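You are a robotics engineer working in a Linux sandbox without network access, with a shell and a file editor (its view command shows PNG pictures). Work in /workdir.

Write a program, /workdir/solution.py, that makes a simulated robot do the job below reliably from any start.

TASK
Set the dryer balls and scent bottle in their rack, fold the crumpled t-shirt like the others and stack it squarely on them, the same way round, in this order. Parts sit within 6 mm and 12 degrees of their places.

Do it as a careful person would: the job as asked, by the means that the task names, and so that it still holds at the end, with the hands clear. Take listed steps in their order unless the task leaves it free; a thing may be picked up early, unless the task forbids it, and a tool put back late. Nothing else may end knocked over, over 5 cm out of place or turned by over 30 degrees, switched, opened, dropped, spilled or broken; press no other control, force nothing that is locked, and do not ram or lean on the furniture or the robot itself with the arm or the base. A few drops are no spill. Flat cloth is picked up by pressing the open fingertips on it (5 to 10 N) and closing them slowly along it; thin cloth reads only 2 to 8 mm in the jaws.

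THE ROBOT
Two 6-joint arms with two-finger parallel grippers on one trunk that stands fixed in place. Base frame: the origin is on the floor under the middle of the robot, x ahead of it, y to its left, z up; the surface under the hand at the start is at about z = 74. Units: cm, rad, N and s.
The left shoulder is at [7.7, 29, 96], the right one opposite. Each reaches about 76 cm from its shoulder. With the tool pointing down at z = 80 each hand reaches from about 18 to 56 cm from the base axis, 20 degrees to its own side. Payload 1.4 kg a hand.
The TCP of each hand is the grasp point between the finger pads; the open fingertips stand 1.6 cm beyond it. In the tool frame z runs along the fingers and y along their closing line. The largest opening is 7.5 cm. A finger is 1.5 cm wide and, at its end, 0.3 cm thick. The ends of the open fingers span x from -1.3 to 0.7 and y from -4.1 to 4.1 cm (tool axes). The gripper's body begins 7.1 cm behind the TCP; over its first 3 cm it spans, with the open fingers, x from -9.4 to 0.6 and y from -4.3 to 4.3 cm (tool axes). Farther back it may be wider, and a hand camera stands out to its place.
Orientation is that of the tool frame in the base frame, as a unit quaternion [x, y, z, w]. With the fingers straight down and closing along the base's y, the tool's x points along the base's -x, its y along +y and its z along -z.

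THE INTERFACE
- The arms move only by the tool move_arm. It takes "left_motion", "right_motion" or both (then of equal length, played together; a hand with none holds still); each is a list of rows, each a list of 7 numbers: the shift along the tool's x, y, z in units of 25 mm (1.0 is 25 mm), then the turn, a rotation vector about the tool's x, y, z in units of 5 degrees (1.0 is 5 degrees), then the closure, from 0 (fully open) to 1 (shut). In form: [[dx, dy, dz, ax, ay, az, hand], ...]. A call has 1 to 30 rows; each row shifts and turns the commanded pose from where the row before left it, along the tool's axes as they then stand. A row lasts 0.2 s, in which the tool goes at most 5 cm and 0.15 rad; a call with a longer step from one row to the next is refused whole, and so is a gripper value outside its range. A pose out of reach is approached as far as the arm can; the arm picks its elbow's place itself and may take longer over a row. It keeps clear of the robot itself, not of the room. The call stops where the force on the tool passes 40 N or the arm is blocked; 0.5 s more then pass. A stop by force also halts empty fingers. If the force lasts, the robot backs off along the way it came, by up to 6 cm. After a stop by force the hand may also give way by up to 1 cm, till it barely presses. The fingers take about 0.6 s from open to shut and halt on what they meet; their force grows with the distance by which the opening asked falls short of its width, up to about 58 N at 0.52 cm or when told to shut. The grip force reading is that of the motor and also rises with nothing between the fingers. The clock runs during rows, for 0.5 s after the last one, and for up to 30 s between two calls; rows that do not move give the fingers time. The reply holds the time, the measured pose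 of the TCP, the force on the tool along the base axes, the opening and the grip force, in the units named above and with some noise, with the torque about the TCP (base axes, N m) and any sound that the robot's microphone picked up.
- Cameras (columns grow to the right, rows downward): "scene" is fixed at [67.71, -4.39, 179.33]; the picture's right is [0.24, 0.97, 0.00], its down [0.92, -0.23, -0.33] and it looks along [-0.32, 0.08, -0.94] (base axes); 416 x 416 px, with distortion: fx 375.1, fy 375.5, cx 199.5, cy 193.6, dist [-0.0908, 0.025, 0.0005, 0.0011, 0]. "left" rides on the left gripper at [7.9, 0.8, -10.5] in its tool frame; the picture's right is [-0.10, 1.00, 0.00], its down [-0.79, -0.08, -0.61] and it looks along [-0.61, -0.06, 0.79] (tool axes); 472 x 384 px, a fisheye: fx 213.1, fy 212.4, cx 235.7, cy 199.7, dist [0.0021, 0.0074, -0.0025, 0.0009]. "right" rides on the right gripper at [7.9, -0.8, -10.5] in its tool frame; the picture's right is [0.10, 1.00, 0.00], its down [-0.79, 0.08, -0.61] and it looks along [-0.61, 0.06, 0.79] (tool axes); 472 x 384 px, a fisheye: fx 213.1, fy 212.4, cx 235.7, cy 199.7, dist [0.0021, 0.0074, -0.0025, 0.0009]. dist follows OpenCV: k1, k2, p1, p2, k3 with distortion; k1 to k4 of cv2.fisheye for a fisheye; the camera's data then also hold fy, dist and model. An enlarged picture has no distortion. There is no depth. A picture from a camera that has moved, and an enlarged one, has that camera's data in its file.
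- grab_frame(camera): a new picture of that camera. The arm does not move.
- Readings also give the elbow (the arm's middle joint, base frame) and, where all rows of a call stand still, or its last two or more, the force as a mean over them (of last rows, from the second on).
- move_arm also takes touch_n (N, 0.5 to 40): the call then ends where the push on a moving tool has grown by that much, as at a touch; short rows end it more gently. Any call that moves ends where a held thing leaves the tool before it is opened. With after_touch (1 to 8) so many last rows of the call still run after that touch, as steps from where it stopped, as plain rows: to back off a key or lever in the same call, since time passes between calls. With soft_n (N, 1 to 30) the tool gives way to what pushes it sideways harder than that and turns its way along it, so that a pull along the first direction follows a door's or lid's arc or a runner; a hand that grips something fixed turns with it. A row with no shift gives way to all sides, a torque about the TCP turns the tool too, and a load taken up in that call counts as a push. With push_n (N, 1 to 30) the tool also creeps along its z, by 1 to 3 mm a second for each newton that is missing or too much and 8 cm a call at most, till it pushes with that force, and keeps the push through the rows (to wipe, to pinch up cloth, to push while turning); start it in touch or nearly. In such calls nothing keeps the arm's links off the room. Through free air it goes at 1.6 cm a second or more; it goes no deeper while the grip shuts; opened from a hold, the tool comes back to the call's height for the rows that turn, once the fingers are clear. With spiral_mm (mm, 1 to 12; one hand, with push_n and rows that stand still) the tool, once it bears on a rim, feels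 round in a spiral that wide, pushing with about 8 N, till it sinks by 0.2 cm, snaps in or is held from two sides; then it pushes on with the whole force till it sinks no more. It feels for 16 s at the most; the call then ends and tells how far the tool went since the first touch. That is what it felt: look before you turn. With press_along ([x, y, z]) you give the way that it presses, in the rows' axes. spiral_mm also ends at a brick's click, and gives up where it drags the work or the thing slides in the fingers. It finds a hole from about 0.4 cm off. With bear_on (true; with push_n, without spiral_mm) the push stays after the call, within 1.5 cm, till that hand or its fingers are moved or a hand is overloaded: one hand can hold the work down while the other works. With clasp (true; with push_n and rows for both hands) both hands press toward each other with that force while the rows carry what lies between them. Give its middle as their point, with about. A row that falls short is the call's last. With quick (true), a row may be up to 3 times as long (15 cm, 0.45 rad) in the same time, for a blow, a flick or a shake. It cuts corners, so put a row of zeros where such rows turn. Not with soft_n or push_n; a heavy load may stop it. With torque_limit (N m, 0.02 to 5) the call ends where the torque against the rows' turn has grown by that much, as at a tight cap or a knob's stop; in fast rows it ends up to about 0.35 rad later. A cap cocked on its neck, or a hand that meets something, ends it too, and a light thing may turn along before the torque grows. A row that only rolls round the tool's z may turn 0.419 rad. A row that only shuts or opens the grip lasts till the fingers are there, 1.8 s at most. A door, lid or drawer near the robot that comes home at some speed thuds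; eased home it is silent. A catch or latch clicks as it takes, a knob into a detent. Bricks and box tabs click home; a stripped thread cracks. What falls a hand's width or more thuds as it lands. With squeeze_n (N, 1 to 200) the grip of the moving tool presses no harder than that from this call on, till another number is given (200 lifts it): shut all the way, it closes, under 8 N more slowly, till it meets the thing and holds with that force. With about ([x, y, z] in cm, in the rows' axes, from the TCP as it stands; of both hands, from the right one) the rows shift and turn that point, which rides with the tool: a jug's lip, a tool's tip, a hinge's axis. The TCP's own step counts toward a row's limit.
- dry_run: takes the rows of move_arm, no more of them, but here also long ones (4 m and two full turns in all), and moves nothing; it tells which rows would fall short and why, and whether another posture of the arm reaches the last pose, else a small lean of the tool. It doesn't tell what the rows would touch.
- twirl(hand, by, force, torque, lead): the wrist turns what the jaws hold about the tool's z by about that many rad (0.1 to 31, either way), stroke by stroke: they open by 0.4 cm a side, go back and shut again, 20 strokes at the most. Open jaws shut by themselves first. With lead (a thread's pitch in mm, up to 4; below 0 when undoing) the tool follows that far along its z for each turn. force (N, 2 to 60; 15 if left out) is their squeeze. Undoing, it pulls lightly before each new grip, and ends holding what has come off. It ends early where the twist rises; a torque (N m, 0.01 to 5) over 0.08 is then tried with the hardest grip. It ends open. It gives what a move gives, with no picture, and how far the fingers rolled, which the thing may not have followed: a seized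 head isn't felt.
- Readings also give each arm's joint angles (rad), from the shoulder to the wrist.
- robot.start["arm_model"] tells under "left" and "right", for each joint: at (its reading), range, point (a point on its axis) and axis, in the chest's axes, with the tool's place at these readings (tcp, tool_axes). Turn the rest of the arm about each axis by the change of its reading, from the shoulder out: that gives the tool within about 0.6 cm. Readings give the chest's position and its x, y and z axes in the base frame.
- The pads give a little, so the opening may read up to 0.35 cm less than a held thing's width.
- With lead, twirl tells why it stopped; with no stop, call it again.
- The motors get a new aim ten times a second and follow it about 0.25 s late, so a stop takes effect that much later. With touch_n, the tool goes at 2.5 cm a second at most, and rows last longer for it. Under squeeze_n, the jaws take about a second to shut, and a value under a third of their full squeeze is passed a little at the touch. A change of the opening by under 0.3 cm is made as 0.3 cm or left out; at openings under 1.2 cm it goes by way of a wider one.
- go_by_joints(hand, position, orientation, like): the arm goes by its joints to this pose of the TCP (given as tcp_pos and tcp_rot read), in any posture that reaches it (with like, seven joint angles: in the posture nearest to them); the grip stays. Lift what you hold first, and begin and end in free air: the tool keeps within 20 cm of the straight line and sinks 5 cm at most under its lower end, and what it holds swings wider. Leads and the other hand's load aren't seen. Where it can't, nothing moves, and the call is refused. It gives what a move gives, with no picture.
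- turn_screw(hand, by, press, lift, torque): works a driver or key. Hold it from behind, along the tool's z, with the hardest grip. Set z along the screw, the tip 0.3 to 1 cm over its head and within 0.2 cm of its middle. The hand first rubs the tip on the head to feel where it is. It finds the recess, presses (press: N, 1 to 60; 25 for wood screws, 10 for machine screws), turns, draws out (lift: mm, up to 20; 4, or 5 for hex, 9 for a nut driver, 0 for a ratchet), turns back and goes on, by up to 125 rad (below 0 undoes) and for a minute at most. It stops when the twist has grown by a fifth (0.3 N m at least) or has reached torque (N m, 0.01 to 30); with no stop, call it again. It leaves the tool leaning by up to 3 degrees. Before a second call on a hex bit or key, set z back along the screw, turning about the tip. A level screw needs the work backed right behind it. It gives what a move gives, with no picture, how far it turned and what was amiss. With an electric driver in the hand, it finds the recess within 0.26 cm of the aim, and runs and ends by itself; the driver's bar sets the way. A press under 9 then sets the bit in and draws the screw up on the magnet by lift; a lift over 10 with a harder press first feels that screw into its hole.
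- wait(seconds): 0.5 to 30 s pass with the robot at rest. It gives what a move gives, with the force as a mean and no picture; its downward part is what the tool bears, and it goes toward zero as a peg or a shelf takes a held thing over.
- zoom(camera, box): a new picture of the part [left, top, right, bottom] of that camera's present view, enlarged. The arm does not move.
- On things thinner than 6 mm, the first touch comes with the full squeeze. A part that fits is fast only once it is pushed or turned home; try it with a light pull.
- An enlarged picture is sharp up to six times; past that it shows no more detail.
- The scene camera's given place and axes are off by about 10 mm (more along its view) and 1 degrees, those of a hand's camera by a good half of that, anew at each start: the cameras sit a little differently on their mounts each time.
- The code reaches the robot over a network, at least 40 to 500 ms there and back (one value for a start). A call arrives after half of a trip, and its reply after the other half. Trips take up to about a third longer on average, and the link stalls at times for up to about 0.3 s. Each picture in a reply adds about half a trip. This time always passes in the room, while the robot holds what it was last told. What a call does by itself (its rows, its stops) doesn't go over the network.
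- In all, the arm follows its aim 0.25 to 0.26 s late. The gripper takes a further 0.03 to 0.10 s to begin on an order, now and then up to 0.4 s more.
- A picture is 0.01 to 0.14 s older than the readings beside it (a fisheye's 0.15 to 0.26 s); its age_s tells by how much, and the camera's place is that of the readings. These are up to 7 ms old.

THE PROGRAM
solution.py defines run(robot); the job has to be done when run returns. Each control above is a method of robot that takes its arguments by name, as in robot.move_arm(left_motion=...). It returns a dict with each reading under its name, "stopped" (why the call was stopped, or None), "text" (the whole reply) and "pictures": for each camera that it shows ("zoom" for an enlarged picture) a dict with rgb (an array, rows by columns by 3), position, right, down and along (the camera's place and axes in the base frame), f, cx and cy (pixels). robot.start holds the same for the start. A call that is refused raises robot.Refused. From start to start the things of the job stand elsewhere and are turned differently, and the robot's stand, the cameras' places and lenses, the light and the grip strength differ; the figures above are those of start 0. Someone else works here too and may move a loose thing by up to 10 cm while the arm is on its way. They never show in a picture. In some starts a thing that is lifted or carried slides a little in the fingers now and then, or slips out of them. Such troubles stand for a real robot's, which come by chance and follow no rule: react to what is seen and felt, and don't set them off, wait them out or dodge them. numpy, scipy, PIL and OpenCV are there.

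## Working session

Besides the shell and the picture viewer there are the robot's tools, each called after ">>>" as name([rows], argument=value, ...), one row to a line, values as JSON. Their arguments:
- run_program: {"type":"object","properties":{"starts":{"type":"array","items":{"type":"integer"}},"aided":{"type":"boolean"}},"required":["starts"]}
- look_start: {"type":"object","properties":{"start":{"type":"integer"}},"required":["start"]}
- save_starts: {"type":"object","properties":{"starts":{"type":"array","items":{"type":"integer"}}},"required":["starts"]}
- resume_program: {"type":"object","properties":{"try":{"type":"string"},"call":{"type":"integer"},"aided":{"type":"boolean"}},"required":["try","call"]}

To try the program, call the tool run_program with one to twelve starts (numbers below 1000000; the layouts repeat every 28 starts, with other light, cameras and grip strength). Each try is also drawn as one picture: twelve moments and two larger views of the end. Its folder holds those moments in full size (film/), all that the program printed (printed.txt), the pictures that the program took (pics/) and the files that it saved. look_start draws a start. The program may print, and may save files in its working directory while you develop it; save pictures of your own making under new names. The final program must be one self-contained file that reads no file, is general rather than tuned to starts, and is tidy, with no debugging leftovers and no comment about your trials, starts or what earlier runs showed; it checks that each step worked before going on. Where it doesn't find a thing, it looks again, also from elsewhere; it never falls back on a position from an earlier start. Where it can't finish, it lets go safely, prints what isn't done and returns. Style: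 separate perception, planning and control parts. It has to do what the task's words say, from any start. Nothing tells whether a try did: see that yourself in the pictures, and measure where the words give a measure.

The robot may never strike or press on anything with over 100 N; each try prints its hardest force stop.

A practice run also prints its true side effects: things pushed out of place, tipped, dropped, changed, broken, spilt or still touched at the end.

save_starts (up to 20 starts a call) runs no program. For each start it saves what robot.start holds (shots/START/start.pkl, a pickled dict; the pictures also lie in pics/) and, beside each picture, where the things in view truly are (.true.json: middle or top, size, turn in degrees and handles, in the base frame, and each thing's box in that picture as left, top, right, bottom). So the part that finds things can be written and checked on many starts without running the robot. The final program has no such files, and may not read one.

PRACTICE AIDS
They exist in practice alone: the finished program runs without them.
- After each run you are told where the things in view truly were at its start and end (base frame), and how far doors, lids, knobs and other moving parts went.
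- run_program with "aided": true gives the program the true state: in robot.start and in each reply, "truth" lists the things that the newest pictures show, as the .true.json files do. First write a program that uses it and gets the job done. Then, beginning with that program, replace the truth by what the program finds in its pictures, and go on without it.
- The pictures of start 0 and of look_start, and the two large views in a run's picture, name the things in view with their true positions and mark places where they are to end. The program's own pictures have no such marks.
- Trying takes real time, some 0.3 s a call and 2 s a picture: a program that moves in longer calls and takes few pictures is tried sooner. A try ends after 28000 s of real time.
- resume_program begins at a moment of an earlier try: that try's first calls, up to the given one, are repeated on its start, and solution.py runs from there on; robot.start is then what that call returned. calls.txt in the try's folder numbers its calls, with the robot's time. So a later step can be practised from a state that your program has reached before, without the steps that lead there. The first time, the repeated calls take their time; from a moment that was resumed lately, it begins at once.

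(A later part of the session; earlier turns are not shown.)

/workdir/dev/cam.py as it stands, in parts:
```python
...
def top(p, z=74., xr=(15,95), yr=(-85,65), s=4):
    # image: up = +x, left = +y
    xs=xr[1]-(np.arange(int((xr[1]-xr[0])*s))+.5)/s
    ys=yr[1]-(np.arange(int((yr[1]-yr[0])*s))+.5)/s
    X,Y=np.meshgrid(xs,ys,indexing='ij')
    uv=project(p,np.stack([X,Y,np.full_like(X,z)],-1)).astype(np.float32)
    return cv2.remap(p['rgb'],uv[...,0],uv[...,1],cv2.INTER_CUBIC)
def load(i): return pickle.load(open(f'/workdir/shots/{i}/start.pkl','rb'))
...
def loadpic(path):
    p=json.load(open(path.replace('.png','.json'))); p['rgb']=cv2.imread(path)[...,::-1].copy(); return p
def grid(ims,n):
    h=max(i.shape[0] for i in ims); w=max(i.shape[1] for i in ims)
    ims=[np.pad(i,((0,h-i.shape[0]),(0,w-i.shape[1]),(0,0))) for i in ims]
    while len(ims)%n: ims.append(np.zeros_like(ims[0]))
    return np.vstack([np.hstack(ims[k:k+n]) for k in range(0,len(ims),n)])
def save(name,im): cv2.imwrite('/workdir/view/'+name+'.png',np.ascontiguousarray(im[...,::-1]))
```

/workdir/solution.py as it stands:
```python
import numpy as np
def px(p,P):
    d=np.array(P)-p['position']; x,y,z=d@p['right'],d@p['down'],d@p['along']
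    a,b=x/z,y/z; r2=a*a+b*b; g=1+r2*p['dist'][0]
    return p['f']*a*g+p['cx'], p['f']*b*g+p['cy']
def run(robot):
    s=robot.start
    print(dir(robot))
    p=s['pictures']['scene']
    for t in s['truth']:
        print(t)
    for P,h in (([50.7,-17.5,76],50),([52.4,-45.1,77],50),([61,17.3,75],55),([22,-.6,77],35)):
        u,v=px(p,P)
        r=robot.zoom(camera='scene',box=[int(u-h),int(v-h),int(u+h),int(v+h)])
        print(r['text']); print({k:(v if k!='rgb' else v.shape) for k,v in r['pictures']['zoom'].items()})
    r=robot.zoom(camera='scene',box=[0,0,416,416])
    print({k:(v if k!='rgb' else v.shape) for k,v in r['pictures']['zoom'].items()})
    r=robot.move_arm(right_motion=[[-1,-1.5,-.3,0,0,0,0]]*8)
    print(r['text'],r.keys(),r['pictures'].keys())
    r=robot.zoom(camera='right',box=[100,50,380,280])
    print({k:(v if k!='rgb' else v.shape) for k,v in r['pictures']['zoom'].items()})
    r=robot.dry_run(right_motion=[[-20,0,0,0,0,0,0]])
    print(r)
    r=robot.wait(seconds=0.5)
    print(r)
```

View /workdir/runs/003_start11/film.png

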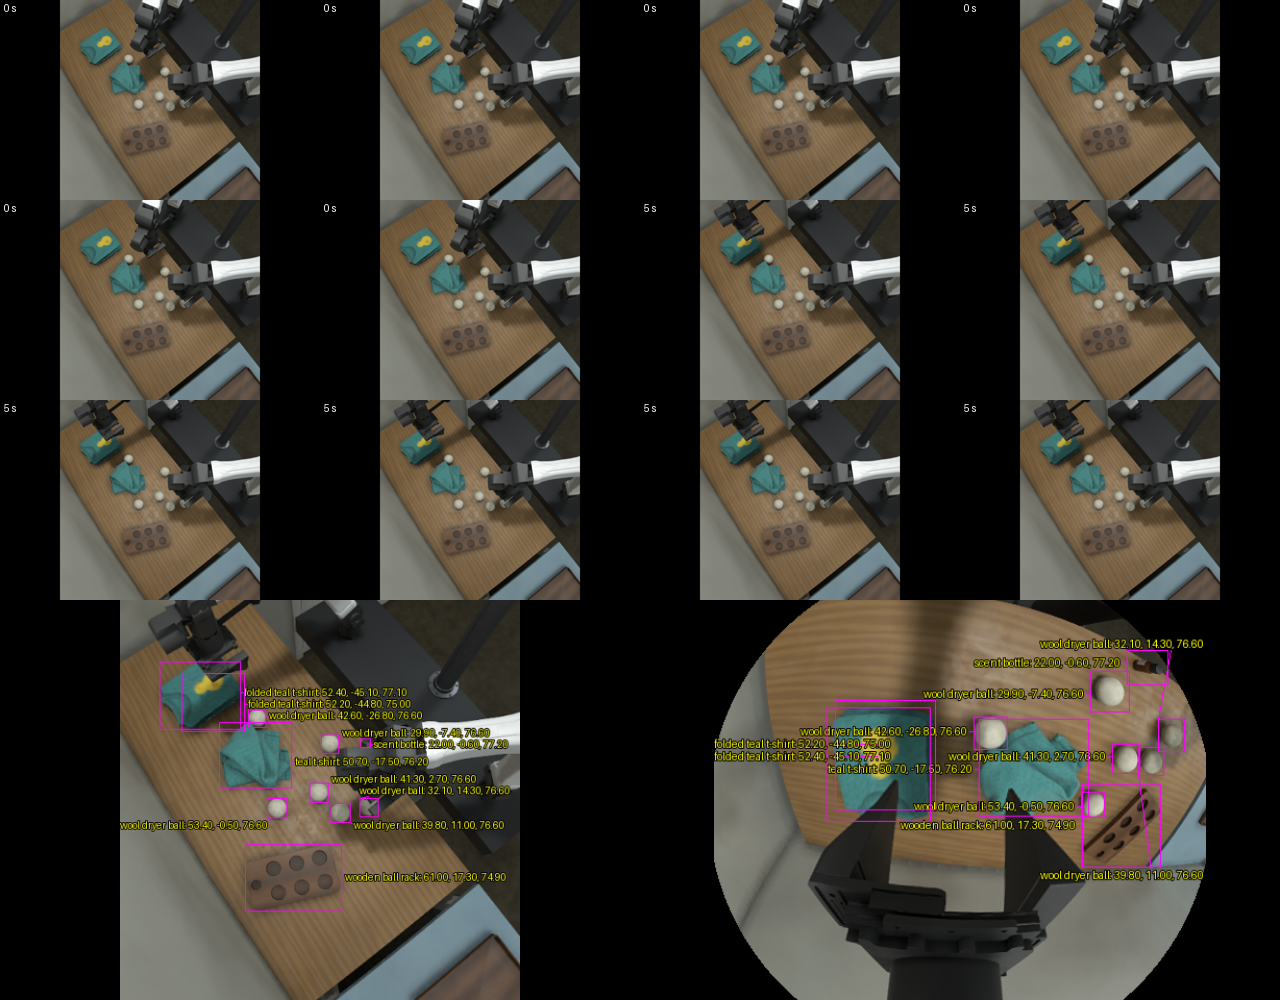

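```bash
cd /workdir/dev; python3 -c "
from cam import *
P=[loadpic(f'../runs/003_start11/pics/00{i}_zoom.png') for i in (1,2,3,4,7)]
a=top(P[0],z=76,xr=(37,65),yr=(-32,-4),s=25)
b=top(P[1],z=78,xr=(38,66),yr=(-59,-31),s=25)
c=top(P[2],z=75.8,xr=(47,75),yr=(3,31),s=25)
d=cv2.resize(P[4]['rgb'],(700,700))
save('a',grid([a,b,c,d],2))
"
```

```text
(no output)
```

View /workdir/view/a.png

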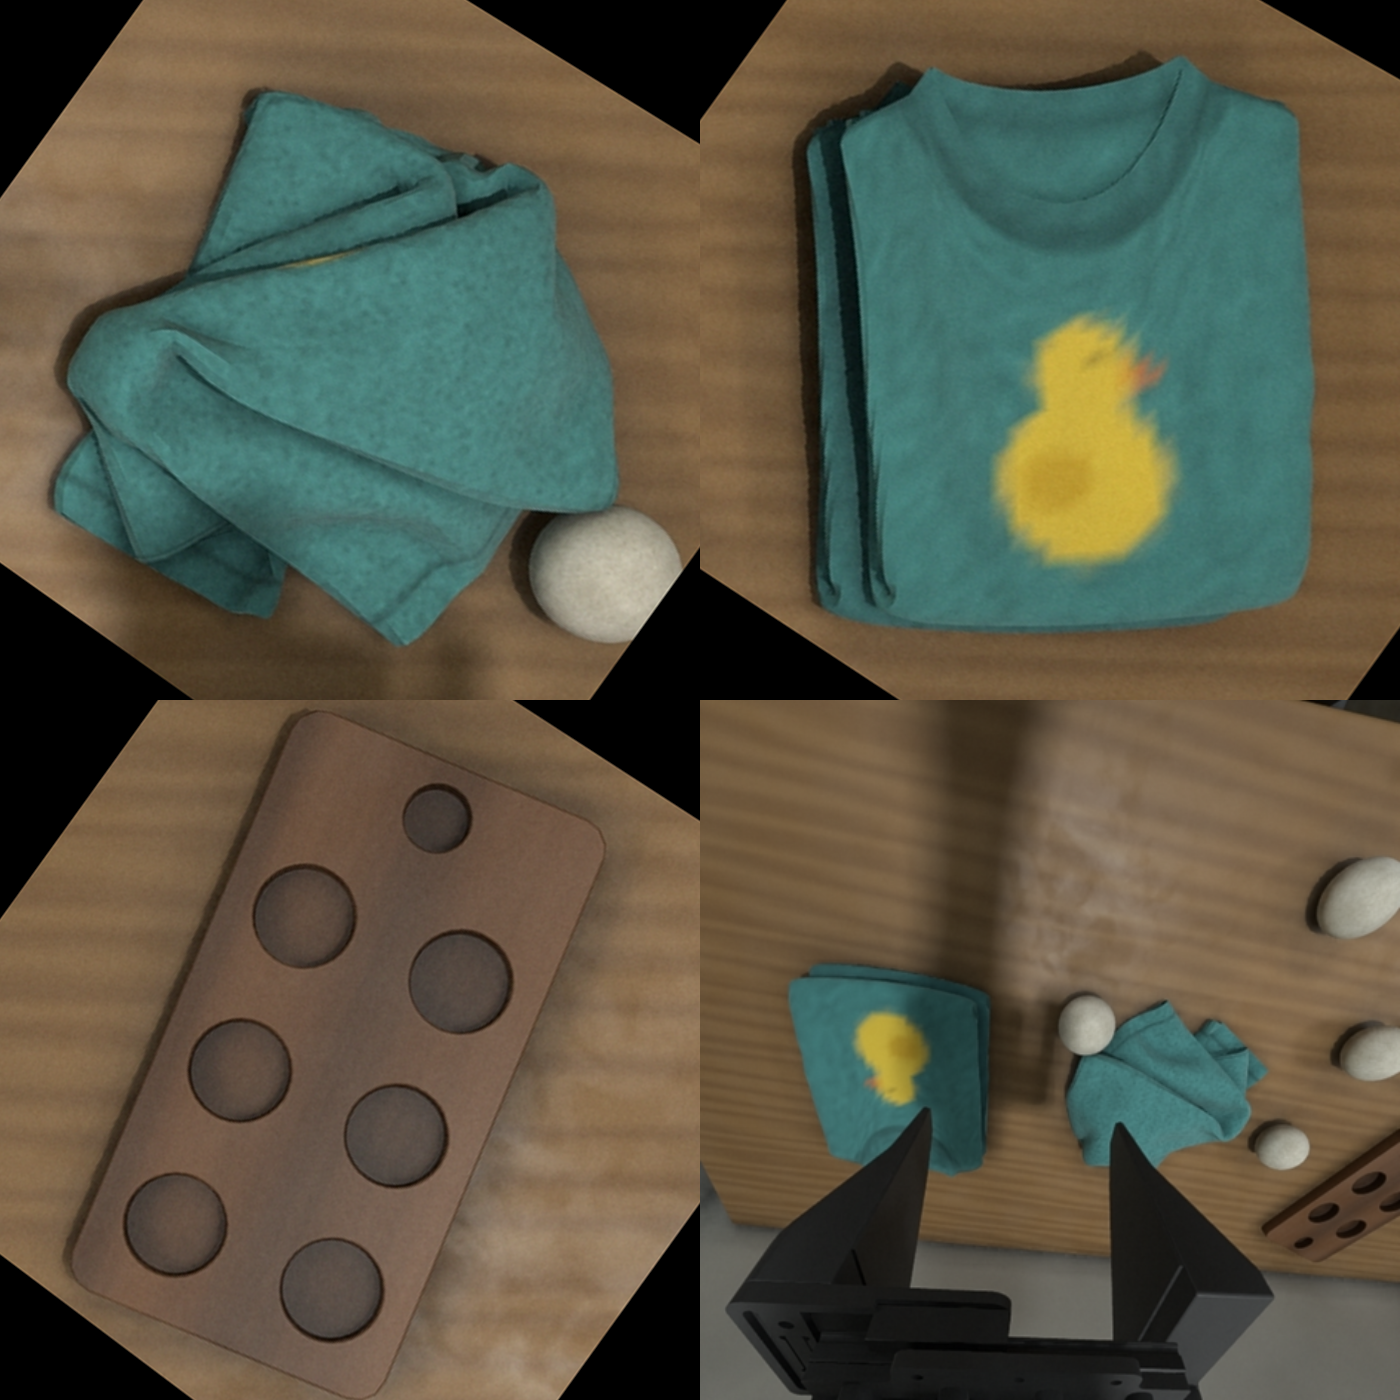

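```bash
cd /workdir/dev; python3 -c "
from cam import *
np.set_printoptions(precision=3,suppress=True,linewidth=200)
for i in (0,1,5,12):
  s=load(i)
  for side in ('left','right'):
    m=s['arm_model'][side]; P=np.array(m['point']);A=np.array(m['axis']);T=np.array(m['tool_axes']);q=m['at'];tcp=np.array(m['tcp'])
    r=P[1]-P[0]; r[2]=0; r/=np.linalg.norm(r)
    u=P[3]-P[1]; f=P[4]-P[3]
    print(side,P[0],'yaw',np.arctan2(r[1],r[0]),q[0],'off',np.linalg.norm((P[1]-P[0])[:2]),'L',np.linalg.norm(u),np.linalg.norm(f),'ang',np.arctan2(u@r,u[2])-q[1],np.arctan2(f@r,f[2])-q[1]-q[3])
    W=P[5]+A[5]*((P[6]-P[5])@A[5]); w=W-P[4]
    print('   W',np.linalg.norm(w),np.arctan2(w@r,w[2])%(2*np.pi)-q[1]-q[3]-q[4],'tcp in tool',T@(tcp-W),T.T@(tcp-W), 'q5',q[5]-np.pi/2,'z.n',T[2]@np.cross([0,0,1],r),T[:,2]@np.cross([0,0,1],r),q[6], np.arctan2(T[0]@np.cross([0,0,1],r),-T[0]@r))
    from scipy.spatial.transform import Rotation as R
    if i==5: print(R.from_quat(s[side+'_tcp_rot']).as_matrix(),T)
"
```

```text
left [ 6.   30.   -4.09] yaw -0.5061276309109758 0.50492 off 2.0008498194517244 L 26.395736398138244 25.223332452314857 ang -1.6527706396401998e-05 -0.24056327411937262
   W 7.402287200126655 0.0005179998332109914 tcp in tool [ 4.399  0.004 16.632] [ 4.199  0.004 16.684] q5 0.006803673205103333 z.n 0.0067571288302411235 0.0009396007545009885 0.50265 -0.5039276344602988
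right [  6.   -30.    -4.09] yaw 0.5061276309109758 0.50754 off 2.0008498194517244 L 26.40108709882985 25.220913940616825 ang -1.776247554280408e-05 -0.23995438868442953
   W 7.394220861360451 -0.0007656222725316297 tcp in tool [ 4.406 -0.004 16.629] [ 4.343 -0.004 16.646] q5 -0.007156326794896639 z.n 0.007125472317510929 0.008967689541495304 0.50457 0.5031276399109271
left [ 6.   30.   -4.09] yaw -0.5017457574615181 0.50126 off 1.9960210419732558 L 26.39741464613533 25.225596127742953 ang 0.00015736438003097208 -0.2400638552573635
   W 7.399849051030996 0.000621697323411885 tcp in tool [ 4.399 -0.002 16.622] [ 4.407 -0.002 16.62 ] q5 -0.009596326794896637 z.n -0.00961312511066058 -0.009372646683877325 0.49882 -0.49924576266983184
right [  6.   -30.    -4.09] yaw 0.46813188387562144 0.4681 off 1.9945926902503173 L 26.399691286073782 25.22592515647345 ang 0.0003031753565491957 -0.24035477791772286
   W 7.401432973470853 0.0009085189103441582 tcp in tool [ 4.4    0.004 16.634] [ 4.283  0.003 16.664] q5 -0.007856326794896562 z.n 0.007791064349107672 0.010949603950097262 0.46949 0.4695318829609558
left [ 6.   30.   -4.09] yaw 0.1915017184696183 -0.19338 off 1.9964969321288724 L 26.402213922320986 25.22317386848848 ang 0.00010433273976659385 -0.2403390800310965
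   W 7.401984648040734 -0.00034405889352195906 tcp in tool [ 4.399 -0.003 16.631] [ 4.781 -0.001 16.525] q5 0.010643673205103399 z.n 0.010631621646103219 0.006352125964189259 -0.19094 0.18900147365449238
[[-1.    -0.002 -0.012]
 [-0.002  1.     0.008]
 [ 0.012  0.008 -1.   ]] [[-1.    -0.003  0.011]
 [-0.002  1.     0.009]
 [-0.011  0.009 -1.   ]]
right [  6.   -30.    -4.09] yaw 0.0349857188285259 0.03613 off 2.0012246250733576 L 26.401912809491662 25.231301987808713 ang -0.0002159251714962812 -0.2402597481183837
   W 7.403467562072897 0.0007394676083976037 tcp in tool [ 4.392 -0.005 16.623] [ 4.286 -0.005 16.651] q5 -0.006456326794896494 z.n 0.006484029747297531 0.006707892673221492 0.03334 0.03218572614582481
[[-1.    -0.004  0.004]
 [-0.004  1.     0.008]
 [-0.004  0.008 -1.   ]] [[-1.    -0.003 -0.003]
 [-0.003  1.     0.007]
 [ 0.003  0.007 -1.   ]]
left [ 6.   30.   -4.09] yaw 0.5129350139936568 -0.51348 off 1.996997746618659 L 26.398884446127642 25.224503959443883 ang 9.588621186219781e-05 -0.24026298963811787
   W 7.401808513621414 -0.00016856120568697897 tcp in tool [ 4.399  0.005 16.623] [ 4.429  0.005 16.615] q5 0.011693673205103394 z.n 0.011681535464674039 0.010798209480462576 -0.51068 0.5101350213109557
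right [  6.   -30.    -4.09] yaw 0.45692125304565073 0.45693 off 1.994617757867406 L 26.399714013602495 25.225790374138928 ang 0.0001258514180170478 -0.2400775760475644
   W 7.393014451132282 6.442602067791015e-05 tcp in tool [ 4.396  0.001 16.633] [ 4.359  0.001 16.642] q5 -0.009246326794896564 z.n 0.009296518055582589 0.010267130090075814 0.45658 0.4566212530546507
```

```bash
cd /workdir/dev; cat > kin.py <<'E'
import numpy as np
from scipy.spatial.transform import Rotation
SIGN = {'left': 1.0, 'right': -1.0}
LOW = np.array([-2.583, -1.536, 0.035, -1.536, 0.035, -2.059])
HIGH = np.array([3.019, 2.059, 3.054, 1.536, 3.107, 2.059])
def ik(side, p, R):
    s = SIGN[side]
    w = np.asarray(p, float) - R @ (4.4, 0, 16.63) - (6.0, 30.0 * s, 96.0)
    yaw = np.arctan2(w[1], w[0])
    out = np.array([np.cos(yaw), np.sin(yaw), 0.0]); nrm = np.array([-out[1], out[0], 0.0])
    z = R[:, 2]
    pitch = np.arctan2(z @ out, z[2]) % (2 * np.pi)
    r = np.hypot(w[0], w[1]) - 2.0 - 7.4 * np.sin(pitch); h = w[2] - 7.4 * np.cos(pitch)
    c = (r * r + h * h - 26.4 ** 2 - 25.225 ** 2) / (2 * 26.4 * 25.225)
    if abs(c) >= 1: return None
    bend = np.arccos(c)
    q2 = np.arctan2(r, h) - np.arctan2(25.225 * np.sin(bend), 26.4 + 25.225 * c)
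    q3 = bend + 0.2402
    y0 = nrm - (nrm @ z) * z
    roll = np.arctan2(y0 @ R[:, 0], y0 @ R[:, 1])
    return np.array([-s * yaw, q2, q3, pitch - q2 - q3, np.pi / 2 + s * np.arcsin(z @ nrm), -s * roll])
def pose(yaw=0., lean=0., toward=0.):
    R = Rotation.from_rotvec([0, 0, yaw]).as_matrix() @ np.diag([-1., 1, -1])
    return Rotation.from_rotvec(lean * np.array([np.sin(toward), -np.cos(toward), 0])).as_matrix() @ R
E
python3 -c "
from cam import *
from kin import *
np.set_printoptions(precision=3,suppress=True,linewidth=200)
for i in (0,5):
  s=load(i)
  for side in ('left','right'):
    print(ik(side,s[side+'_tcp_pos'],Rotation.from_quat(s[side+'_tcp_rot']).as_matrix()),s[side+'_joint angles'])
for roll in (0,90):
 print('roll',roll)
 for z in (75.6,80,85,90,95,100,105,110,115,120,130):
  row=[]
  for lean in (-20,0,10,20,30,45,60,75,90):
    ok=[]
    for x in np.arange(10,100,.5):
        q=ik('left',[6+x,30,z],pose(np.radians(roll),np.radians(lean),0))
        if q is not None and (q>LOW+.03).all() and (q<HIGH-.03).all() and q[2]>.5: ok.append(x)
    row.append('%4.0f-%4.1f'%(min(ok),max(ok)) if ok else '    -    ')
  print('%5.1f'%z,*row)
"
```

```text
[0.506 0.21  1.623 1.307 1.579 0.502] [0.504, 0.209, 0.0, 1.623, 1.306, 1.578, 0.503]
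[0.508 0.208 1.624 1.304 1.565 0.506] [0.508, 0.208, 0.0, 1.623, 1.304, 1.564, 0.504]
[-0.194  0.124  1.73   1.298  1.581 -0.192] [-0.194, 0.124, 0.0, 1.731, 1.297, 1.581, -0.19]
[ 0.035 -0.084  1.939  1.283  1.563  0.031] [0.037, -0.084, 0.0, 1.939, 1.283, 1.564, 0.033]
roll 0
 75.6   10-40.0   10-48.5   10-52.5   15-57.0   20-61.0   26-67.0   32-71.5   47-74.0   59-74.5
 80.0   10-39.0   10-48.0   10-52.0   11-56.5   16-60.5   24-66.5   30-71.5   43-74.5   57-75.5
 85.0   10-36.5   10-47.0   10-51.0   10-55.5   10-59.5   14-66.0   29-71.5   35-75.0   54-76.5
 90.0   10-32.0   10-45.0   10-49.5   10-53.5   10-58.0   12-65.0   18-70.5   32-75.0   48-77.0
 95.0   10-24.0   10-41.0   10-47.0   10-51.5   10-56.0   10-63.0   16-69.5   22-74.0   35-77.0
100.0     -       11-34.0   10-43.0   10-48.5   10-53.5   10-61.0   12-67.5   20-73.0   30-76.5
105.0     -         -       16-34.5   12-44.5   10-50.0   10-57.5   12-65.0   16-71.0   22-75.0
110.0     -         -         -       21-34.5   14-45.5   10-54.0   12-62.0   15-69.0   19-73.5
115.0     -         -         -         -       24-35.0   12-48.5   12-58.0   15-65.5   17-71.5
120.0     -         -         -         -         -       18-41.5   12-52.5   15-61.5   17-68.5
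130.0     -         -         -         -         -         -       26-32.0   15-49.0   17-59.5
roll 90
 75.6   10-44.0   10-52.5   14-57.0   18-61.0   22-65.0   27-69.5   10-73.0   10-74.0   10-72.5
 80.0   10-42.0   10-52.0   10-56.5   16-60.5   21-64.5   28-69.5   10-73.5   10-75.0   10-74.0
 85.0   10-39.5   10-51.0   10-55.5   10-59.5   10-64.0   10-69.5   10-73.5   10-76.0   10-75.5
 90.0   10-34.5   10-49.0   10-54.0   10-58.0   10-62.5   10-68.5   10-73.0   10-76.0   10-76.5
 95.0   12-23.5   10-45.0   10-51.5   10-56.0   10-61.0   12-67.0   14-72.5   15-75.5   10-77.0
100.0     -       14-38.0   12-47.5   10-53.5   11-58.5   13-65.0   15-71.0   16-75.0   34-76.5
105.0     -         -       19-40.5   14-50.0   12-55.0   14-62.5   16-69.0   16-73.5   28-76.0
110.0     -         -         -       22-42.5   16-51.0   14-59.5   16-66.5   16-72.0   20-75.0
115.0     -         -         -         -       22-44.5   16-55.0   16-63.0   17-69.5   17-73.0
120.0     -         -         -         -         -       19-49.0   17-58.5   17-66.0   17-71.0
130.0     -         -         -         -         -         -       20-44.5   18-56.5   17-64.0
```

```bash
cd /workdir/dev; cat > x_base.py <<'E'
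import numpy as np, cv2, time, pickle
from scipy.spatial.transform import Rotation
np.set_printoptions(precision=2,suppress=True,linewidth=200)
def project(p, P):
    P=np.asarray(P,float); d=P-np.asarray(p['position'])
    x=d@np.asarray(p['right']); y=d@np.asarray(p['down']); z=d@np.asarray(p['along'])
    m=p.get('model'); k=p.get('dist')
    if m=='fisheye':
        r=np.hypot(x,y); t=np.arctan2(r,z); t2=t*t
        td=t*(1+t2*(k[0]+t2*(k[1]+t2*(k[2]+t2*k[3])))); s=td/np.maximum(r,1e-9)
        a,b=x*s,y*s
    else:
        a,b=x/z,y/z
        if k is not None:
            r2=a*a+b*b; g=1+r2*(k[0]+r2*(k[1]+r2*k[4]))
            a,b=a*g+2*k[2]*a*b+k[3]*(r2+2*a*a), b*g+k[2]*(r2+2*b*b)+2*k[3]*a*b
    return np.stack([p['f']*a+p['cx'], p.get('fy',p['f'])*b+p['cy']],-1)
def pose(yaw=0., lean=0., toward=0.):
    yaw,lean,toward=np.radians([yaw,lean,toward])
    R = Rotation.from_rotvec([0, 0, yaw]).as_matrix() @ np.diag([-1., 1, -1])
    return Rotation.from_rotvec(lean * np.array([np.sin(toward), -np.cos(toward), 0])).as_matrix() @ R
class Rig:
    def __init__(s,robot):
        s.robot=robot; s.r=robot.start; s.cmd={}; s.grip={}
        for h in ('left','right'):
            s.cmd[h]=s.read(h); s.grip[h]=0. if s.r[h+'_opening']>7.2 else (1. if s.r[h+'_grasp_force']>3 else 1-s.r[h+'_opening']/7.5)
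        s.scene=robot.start['pictures'].get('scene') or robot.grab_frame(camera='scene')['pictures']['scene']
    def read(s,h): return np.array(s.r[h+'_tcp_pos']),Rotation.from_quat(s.r[h+'_tcp_rot']).as_matrix()
    def move(s,left=None,right=None,step=3.,tag='',**o):
        # each: list of (p,R,grip[,n rows])
        W={h:w for h,w in (('left',left),('right',right)) if w}
        cur={h:(*s.cmd[h],s.grip[h]) for h in W}; rows={h:[] for h in W}
        for k in range(max(len(w) for w in W.values())):
            tg={}; n=1
            for h,w in W.items():
                t=w[k] if k<len(w) else (None,None,None)
                tg[h]=[c if v is None else v for c,v in zip(cur[h],t[:3])]; tg[h][0]=np.array(tg[h][0],float)
                n=max(n,int(np.ceil(np.linalg.norm(tg[h][0]-cur[h][0])/step)),int(np.ceil(Rotation.from_matrix(cur[h][1].T@tg[h][1]).magnitude()/.14)),t[3] if len(t)>3 else 1)
            for h in W:
                p,R,g=cur[h]; rv=Rotation.from_matrix(R.T@tg[h][1]).as_rotvec()/n; d=(tg[h][0]-p)/n
                for i in range(n):
                    rows[h].append([float(v) for v in (*(R.T@d/2.5),*(rv/np.radians(5)),min(1,max(0,g+(tg[h][2]-g)*(i+1)/n)))]); R=R@Rotation.from_rotvec(rv).as_matrix()
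                cur[h]=tuple(tg[h])
        N=len(next(iter(rows.values())))
        for a in range(0,N,30):
            s.r=s.robot.move_arm(**{h+'_motion':rows[h][a:a+30] for h in W},**o)
            notes={k:v for k,v in s.r.items() if isinstance(v,str) and k!='text' and 'allow' not in k}
            if s.r['stopped'] or any('reach' in k for k in notes): break
        for h in W:
            s.cmd[h]=cur[h][:2]; s.grip[h]=cur[h][2]
            p,R=s.read(h)
            print(tag,'t',s.r['time_s'],h,'at',p,'err',p-s.cmd[h][0],np.degrees(Rotation.from_matrix(R@s.cmd[h][1].T).as_rotvec()),'F',s.r[h+'_ft_force'],'open',s.r[h+'_opening'],s.r[h+'_grasp_force'],notes or '')
            if notes or 'push_n' in o: s.cmd[h]=(p,R)
        return s.r
    def zoom(s,P,half):
        u,v=project(s.scene,P); h=half*s.scene['f']/np.linalg.norm(np.array(P)-s.scene['position'])
        h=min(h,207); u=np.clip(u,h,415-h); v=np.clip(v,h,415-h)
        return s.robot.zoom(camera='scene',box=[int(u-h),int(v-h),int(u+h),int(v+h)])['pictures']['zoom']
    def things(s,name): return [t for t in s.r['truth'] if name in t['name']]
E
cat > x1.py <<'E'
def run(robot):
    g=Rig(robot)
    p0,R0=g.cmd['right']
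    for i in range(2):
        g.move(right=[(p0+(10,-15,-10),pose(),0)])
        g.move(right=[(p0,R0,0)])
    g.move(right=[(None,None,0,3)]); g.move(right=[(None,None,0,3)])
    g.move(left=[((40,12,90),pose(-90,20,-90),0)],right=[((40,-18,90),pose(0),0)])
    robot.grab_frame(camera='left'); robot.zoom(camera='left',box=[120,130,350,360])
    robot.grab_frame(camera='right')
    g.move(right=[(None,None,1,3)])
    robot.grab_frame(camera='right')
    g.move(right=[((40,-18,92),pose(-60,0),.5)])
    robot.grab_frame(camera='right')
    robot.grab_frame(camera='left')
    g.move(left=[((35,30,92),pose(0,0),0)])
    for xy,R in (((45,-36,),pose(0)),((55,-36),pose(0,20,0)),((63,-30),pose(0,30,0)),((50,3),pose(40,25,40))):
        g.move(right=[((*g.cmd['right'][0][:2],86),None,1),((*xy,86),R,1),((*xy,79),R,1)])
        r=g.move(right=[((*xy,72),R,1)],step=.5,touch_n=4); print(r['text'])
        g.move(right=[(None,None,1,3)])
        g.zoom((*xy,76),10); robot.grab_frame(camera='right')
        g.move(right=[(g.cmd['right'][0]+(0,0,-.5),None,1,2)])
        g.move(right=[(g.cmd['right'][0]+(0,0,-.5),None,1,2)])
        g.move(right=[(g.cmd['right'][0]+(0,0,2),None,1,2)])
E
cat x_base.py x1.py > ../solution.py
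```

```text
(no output)
```

>>> run_program(starts=[0], aided=true)

```text
start 0: the program ran to its end; ended at 64 s after 48 calls; force stops 0; side effects: none; picture: runs/004_start0/film.png
truly, at the start (base frame, cm): wooden ball rack middle [43.7, 32.5, 74.9], turned 52.0 degrees; wool dryer ball middle [33.1, 14.4, 76.6], turned 109.0 degrees; wool dryer ball middle [34.1, -15.7, 76.6], turned -49.0 degrees; wool dryer ball middle [44.7, 9.2, 76.6], turned 97.0 degrees; wool dryer ball middle [67.0, 13.1, 76.6], turned 160.0 degrees; wool dryer ball middle [34.4, 4.3, 76.6], turned -27.0 degrees; wool dryer ball middle [32.4, -31.6, 76.6], turned 64.0 degrees; scent bottle middle [36.9, -5.1, 77.2], turned -6.0 degrees; teal t-shirt middle [52.2, -14.0, 76.2], its own corners (two of the hem, then the upper outer ends) [[47.1, -16.4, 74.3], [52.6, -13.4, 74.2], [55.4, -20.2, 74.1], [47.8, -2.5, 74.1]], the middle of its top edge [56.7, -10.5, 74.2], 22% lying open
truly, at the end (base frame, cm): wooden ball rack middle [43.7, 32.5, 74.9], turned 52.0 degrees; wool dryer ball middle [33.1, 14.4, 76.6], turned 109.0 degrees; wool dryer ball middle [34.1, -15.7, 76.6], turned -49.0 degrees; wool dryer ball middle [44.7, 9.2, 76.6], turned 97.0 degrees; wool dryer ball middle [67.0, 13.1, 76.6], turned 160.0 degrees; wool dryer ball middle [34.4, 4.3, 76.6], turned -27.0 degrees; wool dryer ball middle [32.4, -31.6, 76.6], turned 64.0 degrees; scent bottle middle [36.9, -5.1, 77.2], turned -6.0 degrees; teal t-shirt middle [52.2, -14.0, 76.2], its own corners (two of the hem, then the upper outer ends) [[47.1, -16.4, 74.3], [52.6, -13.4, 74.2], [55.4, -20.2, 74.1], [47.8, -2.5, 74.1]], the middle of its top edge [56.7, -10.5, 74.2], 22%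 lying open
by as much as was asked; the commanded pose now lies on the row's line, as far along as the tool got
 t 49.2 right at [ 63.09 -30.2   79.44] err [0.01 0.01 0.01] [0. 0. 0.] F [-1.4, 0.1, -0.4] open 0.0 44.4 
 t 50.7 right at [ 63.17 -30.22  79.44] err [ 0.09 -0.01  0.51] [-0.11 -0.11 -0.03] F [-1.2, 0.5, 1.0] open 0.0 44.4 
 t 51.7 right at [ 63.39 -30.35  79.5 ] err [ 0.31 -0.14  1.07] [-0.   -0.69 -0.  ] F [5.0, -0.2, 0.8] open 0.0 44.7 
 t 52.8 right at [ 62.82 -30.17  79.63] err [-0.26  0.04 -0.8 ] [0.   0.72 0.  ] F [3.6, -0.1, -2.5] open 0.0 44.1 
 t 56.9 right at [50.42  3.09 80.36] err [0.42 0.09 1.36] [ 0.19 -0.97 -0.41] F [1.9, -0.1, 2.7] open 0.0 44.4 
 t 59.1 right at [50.34  2.9  76.84] err [ 0.34 -0.1   4.84] [-0.03 -0.69 -0.41] F [0.7, -0.8, -1.4] open 0.0 44.6 {'stopped': "stopped in row 8 (right hand): the force on the tool changed by as much as was asked; the commanded pose now lies on the row's line, as far along as the tool got", 'stopped in row 8 (right hand)': "the force on the tool changed by as much as was asked; the commanded pose now lies on the row's line, as far along as the tool got"}
time_s: 59.1
left_tcp_pos: [34.92, 29.77, 91.62]
left_tcp_rot: [0.007, 1.0, -0.003, -0.002]
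left_ft_force: [-0.4, 0.4, 0.1]
left_ft_torque: [0.0, 0.0, 0.0]
left_opening: 7.49
left_grasp_force: 0.1
left_joint angles: [0.005, 0.264, 0.0, 1.782, 1.1, 1.564, -0.009]
left_elbow: [14.89, 29.99, 121.51]
right_tcp_pos: [50.34, 2.9, 76.84]
right_tcp_rot: [-0.331, 0.917, 0.071, 0.209]
right_ft_force: [0.7, -0.8, -1.4]
right_ft_torque: [-0.01, -0.01, 0.02]
right_opening: 0.0
right_grasp_force: 44.6
right_joint angles: [0.639, 1.061, 0.0, 1.091, 0.545, 1.555, -0.051]
right_elbow: [26.11, -15.11, 108.92]
right joints allow a turn about the tool's z of: [2.094, -1.92]
chest position: [-0.01, -0.01, 96.01]
chest axes: [[1.0, 0.0, 0.0], [0.0, 1.0, 0.0], [0.0, 0.0, 1.0]]
stopped in row 8 (right hand): the force on the tool changed by as much as was asked; the commanded pose now lies on the row's line, as far along as the tool got
 t 60.4 right at [50.34  2.91 76.85] err [0.   0.01 0.01] [0. 0. 0.] F [-0.4, -1.1, -0.7] open 0.0 44.8 
 t 61.8 right at [50.44  3.01 76.86] err [0.1  0.11 0.52] [ 0.22 -0.28 -0.  ] F [0.9, 0.5, 0.6] open 0.0 44.5 
 t 62.9 right at [50.61  3.11 76.89] err [0.27 0.21 1.05] [ 0.51 -0.68 -0.08] F [0.1, 0.3, 0.2] open 0.0 44.8 
 t 63.9 right at [49.97  2.69 76.88] err [-0.37 -0.21 -0.96] [-0.55  0.8   0.05] F [2.6, 1.1, -2.4] open 0.0 44.6
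```

```bash
cd /workdir; R=$(ls -d runs/* | tail -1); grep -v "^left_\|^chest\|^right_" $R/printed.txt | cut -c1-260; ls $R/pics | grep png
```

```text
 t 2.0 right at [ 39.87 -28.56  87.44] err [-0.35  0.4   0.18] [ 0.23 -0.11  0.23] F [-4.6, 0.3, 0.6] open 7.49 0.0 
 t 4.1 right at [ 30.27 -14.11  96.84] err [ 0.05 -0.15 -0.42] [-0.46  0.8   0.  ] F [-0.3, -0.2, -2.0] open 7.49 0.0 
 t 6.1 right at [ 39.99 -28.72  87.42] err [-0.23  0.24  0.16] [0.23 0.11 0.23] F [-5.1, -0.2, -0.5] open 7.49 0.0 
 t 8.2 right at [ 30.07 -14.1   96.69] err [-0.15 -0.14 -0.57] [-0.57  0.92  0.12] F [2.6, 0.4, -1.8] open 7.49 0.1 
 t 9.5 right at [ 30.07 -14.07  96.69] err [-0.15 -0.11 -0.57] [-0.46  0.92  0.12] F [-0.2, 0.1, -1.8] open 7.49 0.0 
 t 10.8 right at [ 30.08 -14.06  96.7 ] err [-0.14 -0.1  -0.56] [-0.46  0.92  0.12] F [1.3, -1.5, -1.7] open 7.49 0.0 
 t 13.8 left at [39.62 12.21 90.08] err [-0.38  0.21  0.08] [0.54 0.16 0.46] F [-4.7, 1.3, 0.1] open 7.49 0.0 
 t 13.8 right at [ 39.54 -17.96  90.2 ] err [-0.46  0.04  0.2 ] [0.34 0.23 0.23] F [-4.8, -0.3, -0.6] open 7.49 0.0 
 t 16.5 right at [ 39.81 -18.04  90.2 ] err [-0.19 -0.04  0.2 ] [0.34 0.   0.11] F [-3.2, -0.7, -0.8] open 0.0 45.4 
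 t 19.0 right at [ 40.19 -17.75  91.76] err [ 0.19  0.25 -0.24] [0.11 0.2  0.92] F [3.3, 0.9, -1.0] open 3.79 0.1 
 t 22.5 left at [34.92 29.79 91.6 ] err [-0.08 -0.21 -0.4 ] [-0.34  0.23 -0.69] F [3.9, -0.8, -0.3] open 7.49 0.1 
 t 25.8 right at [ 45.31 -35.8   79.59] err [0.31 0.2  0.59] [-0.11 -0.57  0.  ] F [1.5, 0.4, 1.8] open 0.0 44.9 
 t 28.7 right at [ 45.36 -35.83  75.55] err [0.36 0.17 3.55] [-0.23 -0.46  0.11] F [-0.8, 0.2, 1.0] open 0.0 44.1 {'stopped': "stopped in row 11 (right hand): the force on the tool changed by as much as was asked; the commanded pose now lies on the row's line,
time_s: 28.7
right joints allow a turn about the tool's z of: [2.269, -1.92]
stopped in row 11 (right hand): the force on the tool changed by as much as was asked; the commanded pose now lies on the row's line, as far along as the tool got
 t 30.0 right at [ 45.37 -35.82  75.55] err [0.01 0.01 0.  ] [0. 0. 0.] F [-1.0, -0.5, 1.6] open 0.0 44.4 
 t 31.5 right at [ 45.4  -35.82  75.5 ] err [0.04 0.01 0.45] [ 0.   -0.11  0.  ] F [-1.4, 1.2, 2.0] open 0.0 44.7 
 t 32.6 right at [ 45.4  -35.82  75.46] err [0.04 0.01 0.91] [ 0.   -0.11  0.  ] F [-1.2, 0.1, 4.4] open 0.0 44.5 
 t 33.7 right at [ 45.02 -35.81  75.71] err [-0.34  0.02 -0.84] [ 0.23  0.8  -0.12] F [2.7, -0.2, -1.9] open 0.0 43.9 
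 t 36.6 right at [ 55.29 -36.36  79.69] err [ 0.29 -0.36  0.69] [-0.56 -0.98 -0.1 ] F [-3.5, 0.9, 1.6] open 0.0 44.6 
 t 39.3 right at [ 55.43 -36.37  76.02] err [ 0.43 -0.37  4.02] [-0.45 -0.87 -0.08] F [-0.1, 0.0, 0.1] open 0.0 44.4 {'stopped': "stopped in row 10 (right hand): the force on the tool changed by as much as was asked; the commanded pose now lies on the row's li
time_s: 39.3
right joints allow a turn about the tool's z of: [2.269, -1.92]
stopped in row 10 (right hand): the force on the tool changed by as much as was asked; the commanded pose now lies on the row's line, as far along as the tool got
 t 40.6 right at [ 55.44 -36.37  76.03] err [0.01 0.   0.01] [ 0.02 -0.   -0.11] F [-0.4, 0.5, 1.0] open 0.0 44.6 
 t 42.1 right at [ 55.43 -36.4   75.98] err [ 0.   -0.03  0.46] [ 0.02 -0.   -0.11] F [-0.3, 0.4, 2.3] open 0.0 43.8 
 t 43.1 right at [ 55.42 -36.38  75.93] err [-0.01 -0.01  0.91] [ 0.02 -0.   -0.11] F [-1.5, -0.5, 4.0] open 0.0 44.7 
 t 44.2 right at [ 55.36 -36.4   76.09] err [-0.07 -0.03 -0.93] [ 0.02  0.13 -0.11] F [-0.3, -0.5, -1.4] open 0.0 44.7 
 t 46.9 right at [ 63.27 -30.2   80.11] err [ 0.27 -0.2   1.11] [ 0.22 -0.85  0.06] F [-1.8, -0.1, 2.7] open 0.0 43.9 
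 t 47.9 right at [ 63.08 -30.21  79.43] err [ 0.08 -0.21  7.43] [ 0.14 -0.27 -0.08] F [-2.4, 0.2, -0.3] open 0.0 44.7 {'stopped': "stopped in row 2 (right hand): the force on the tool changed by as much as was asked; the commanded pose now lies on the row's li
time_s: 47.9
right joints allow a turn about the tool's z of: [2.094, -2.094]
stopped in row 2 (right hand): the force on the tool changed by as much as was asked; the commanded pose now lies on the row's line, as far along as the tool got
 t 49.2 right at [ 63.09 -30.2   79.44] err [0.01 0.01 0.01] [0. 0. 0.] F [-1.4, 0.1, -0.4] open 0.0 44.4 
 t 50.7 right at [ 63.17 -30.22  79.44] err [ 0.09 -0.01  0.51] [-0.11 -0.11 -0.03] F [-1.2, 0.5, 1.0] open 0.0 44.4 
 t 51.7 right at [ 63.39 -30.35  79.5 ] err [ 0.31 -0.14  1.07] [-0.   -0.69 -0.  ] F [5.0, -0.2, 0.8] open 0.0 44.7 
 t 52.8 right at [ 62.82 -30.17  79.63] err [-0.26  0.04 -0.8 ] [0.   0.72 0.  ] F [3.6, -0.1, -2.5] open 0.0 44.1 
 t 56.9 right at [50.42  3.09 80.36] err [0.42 0.09 1.36] [ 0.19 -0.97 -0.41] F [1.9, -0.1, 2.7] open 0.0 44.4 
 t 59.1 right at [50.34  2.9  76.84] err [ 0.34 -0.1   4.84] [-0.03 -0.69 -0.41] F [0.7, -0.8, -1.4] open 0.0 44.6 {'stopped': "stopped in row 8 (right hand): the force on the tool changed by as much as was asked; the commanded pose now lies on the row's line,
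time_s: 59.1
right joints allow a turn about the tool's z of: [2.094, -1.92]
stopped in row 8 (right hand): the force on the tool changed by as much as was asked; the commanded pose now lies on the row's line, as far along as the tool got
 t 60.4 right at [50.34  2.91 76.85] err [0.   0.01 0.01] [0. 0. 0.] F [-0.4, -1.1, -0.7] open 0.0 44.8 
 t 61.8 right at [50.44  3.01 76.86] err [0.1  0.11 0.52] [ 0.22 -0.28 -0.  ] F [0.9, 0.5, 0.6] open 0.0 44.5 
 t 62.9 right at [50.61  3.11 76.89] err [0.27 0.21 1.05] [ 0.51 -0.68 -0.08] F [0.1, 0.3, 0.2] open 0.0 44.8 
 t 63.9 right at [49.97  2.69 76.88] err [-0.37 -0.21 -0.96] [-0.55  0.8   0.05] F [2.6, 1.1, -2.4] open 0.0 44.6 
000_left.png
000_right.png
000_scene.png
010_left.png
011_zoom.png
012_right.png
014_right.png
017_right.png
018_left.png
024_zoom.png
025_right.png
034_zoom.png
035_right.png
044_zoom.png
045_right.png
053_zoom.png
054_right.png
```

```bash
cd /workdir/dev; python3 -c "
from cam import *
ims=[loadpic(f'../runs/004_start0/pics/{n}.png')['rgb'] for n in '010_left 011_zoom 012_right 014_right 017_right 018_left 024_zoom 025_right 034_zoom 035_right 053_zoom 054_right'.split()]
ims=[(255*(i/255.)**.7).astype(np.uint8) for i in ims]
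save('a',grid(ims,4))
"
```

```text
(no output)
```

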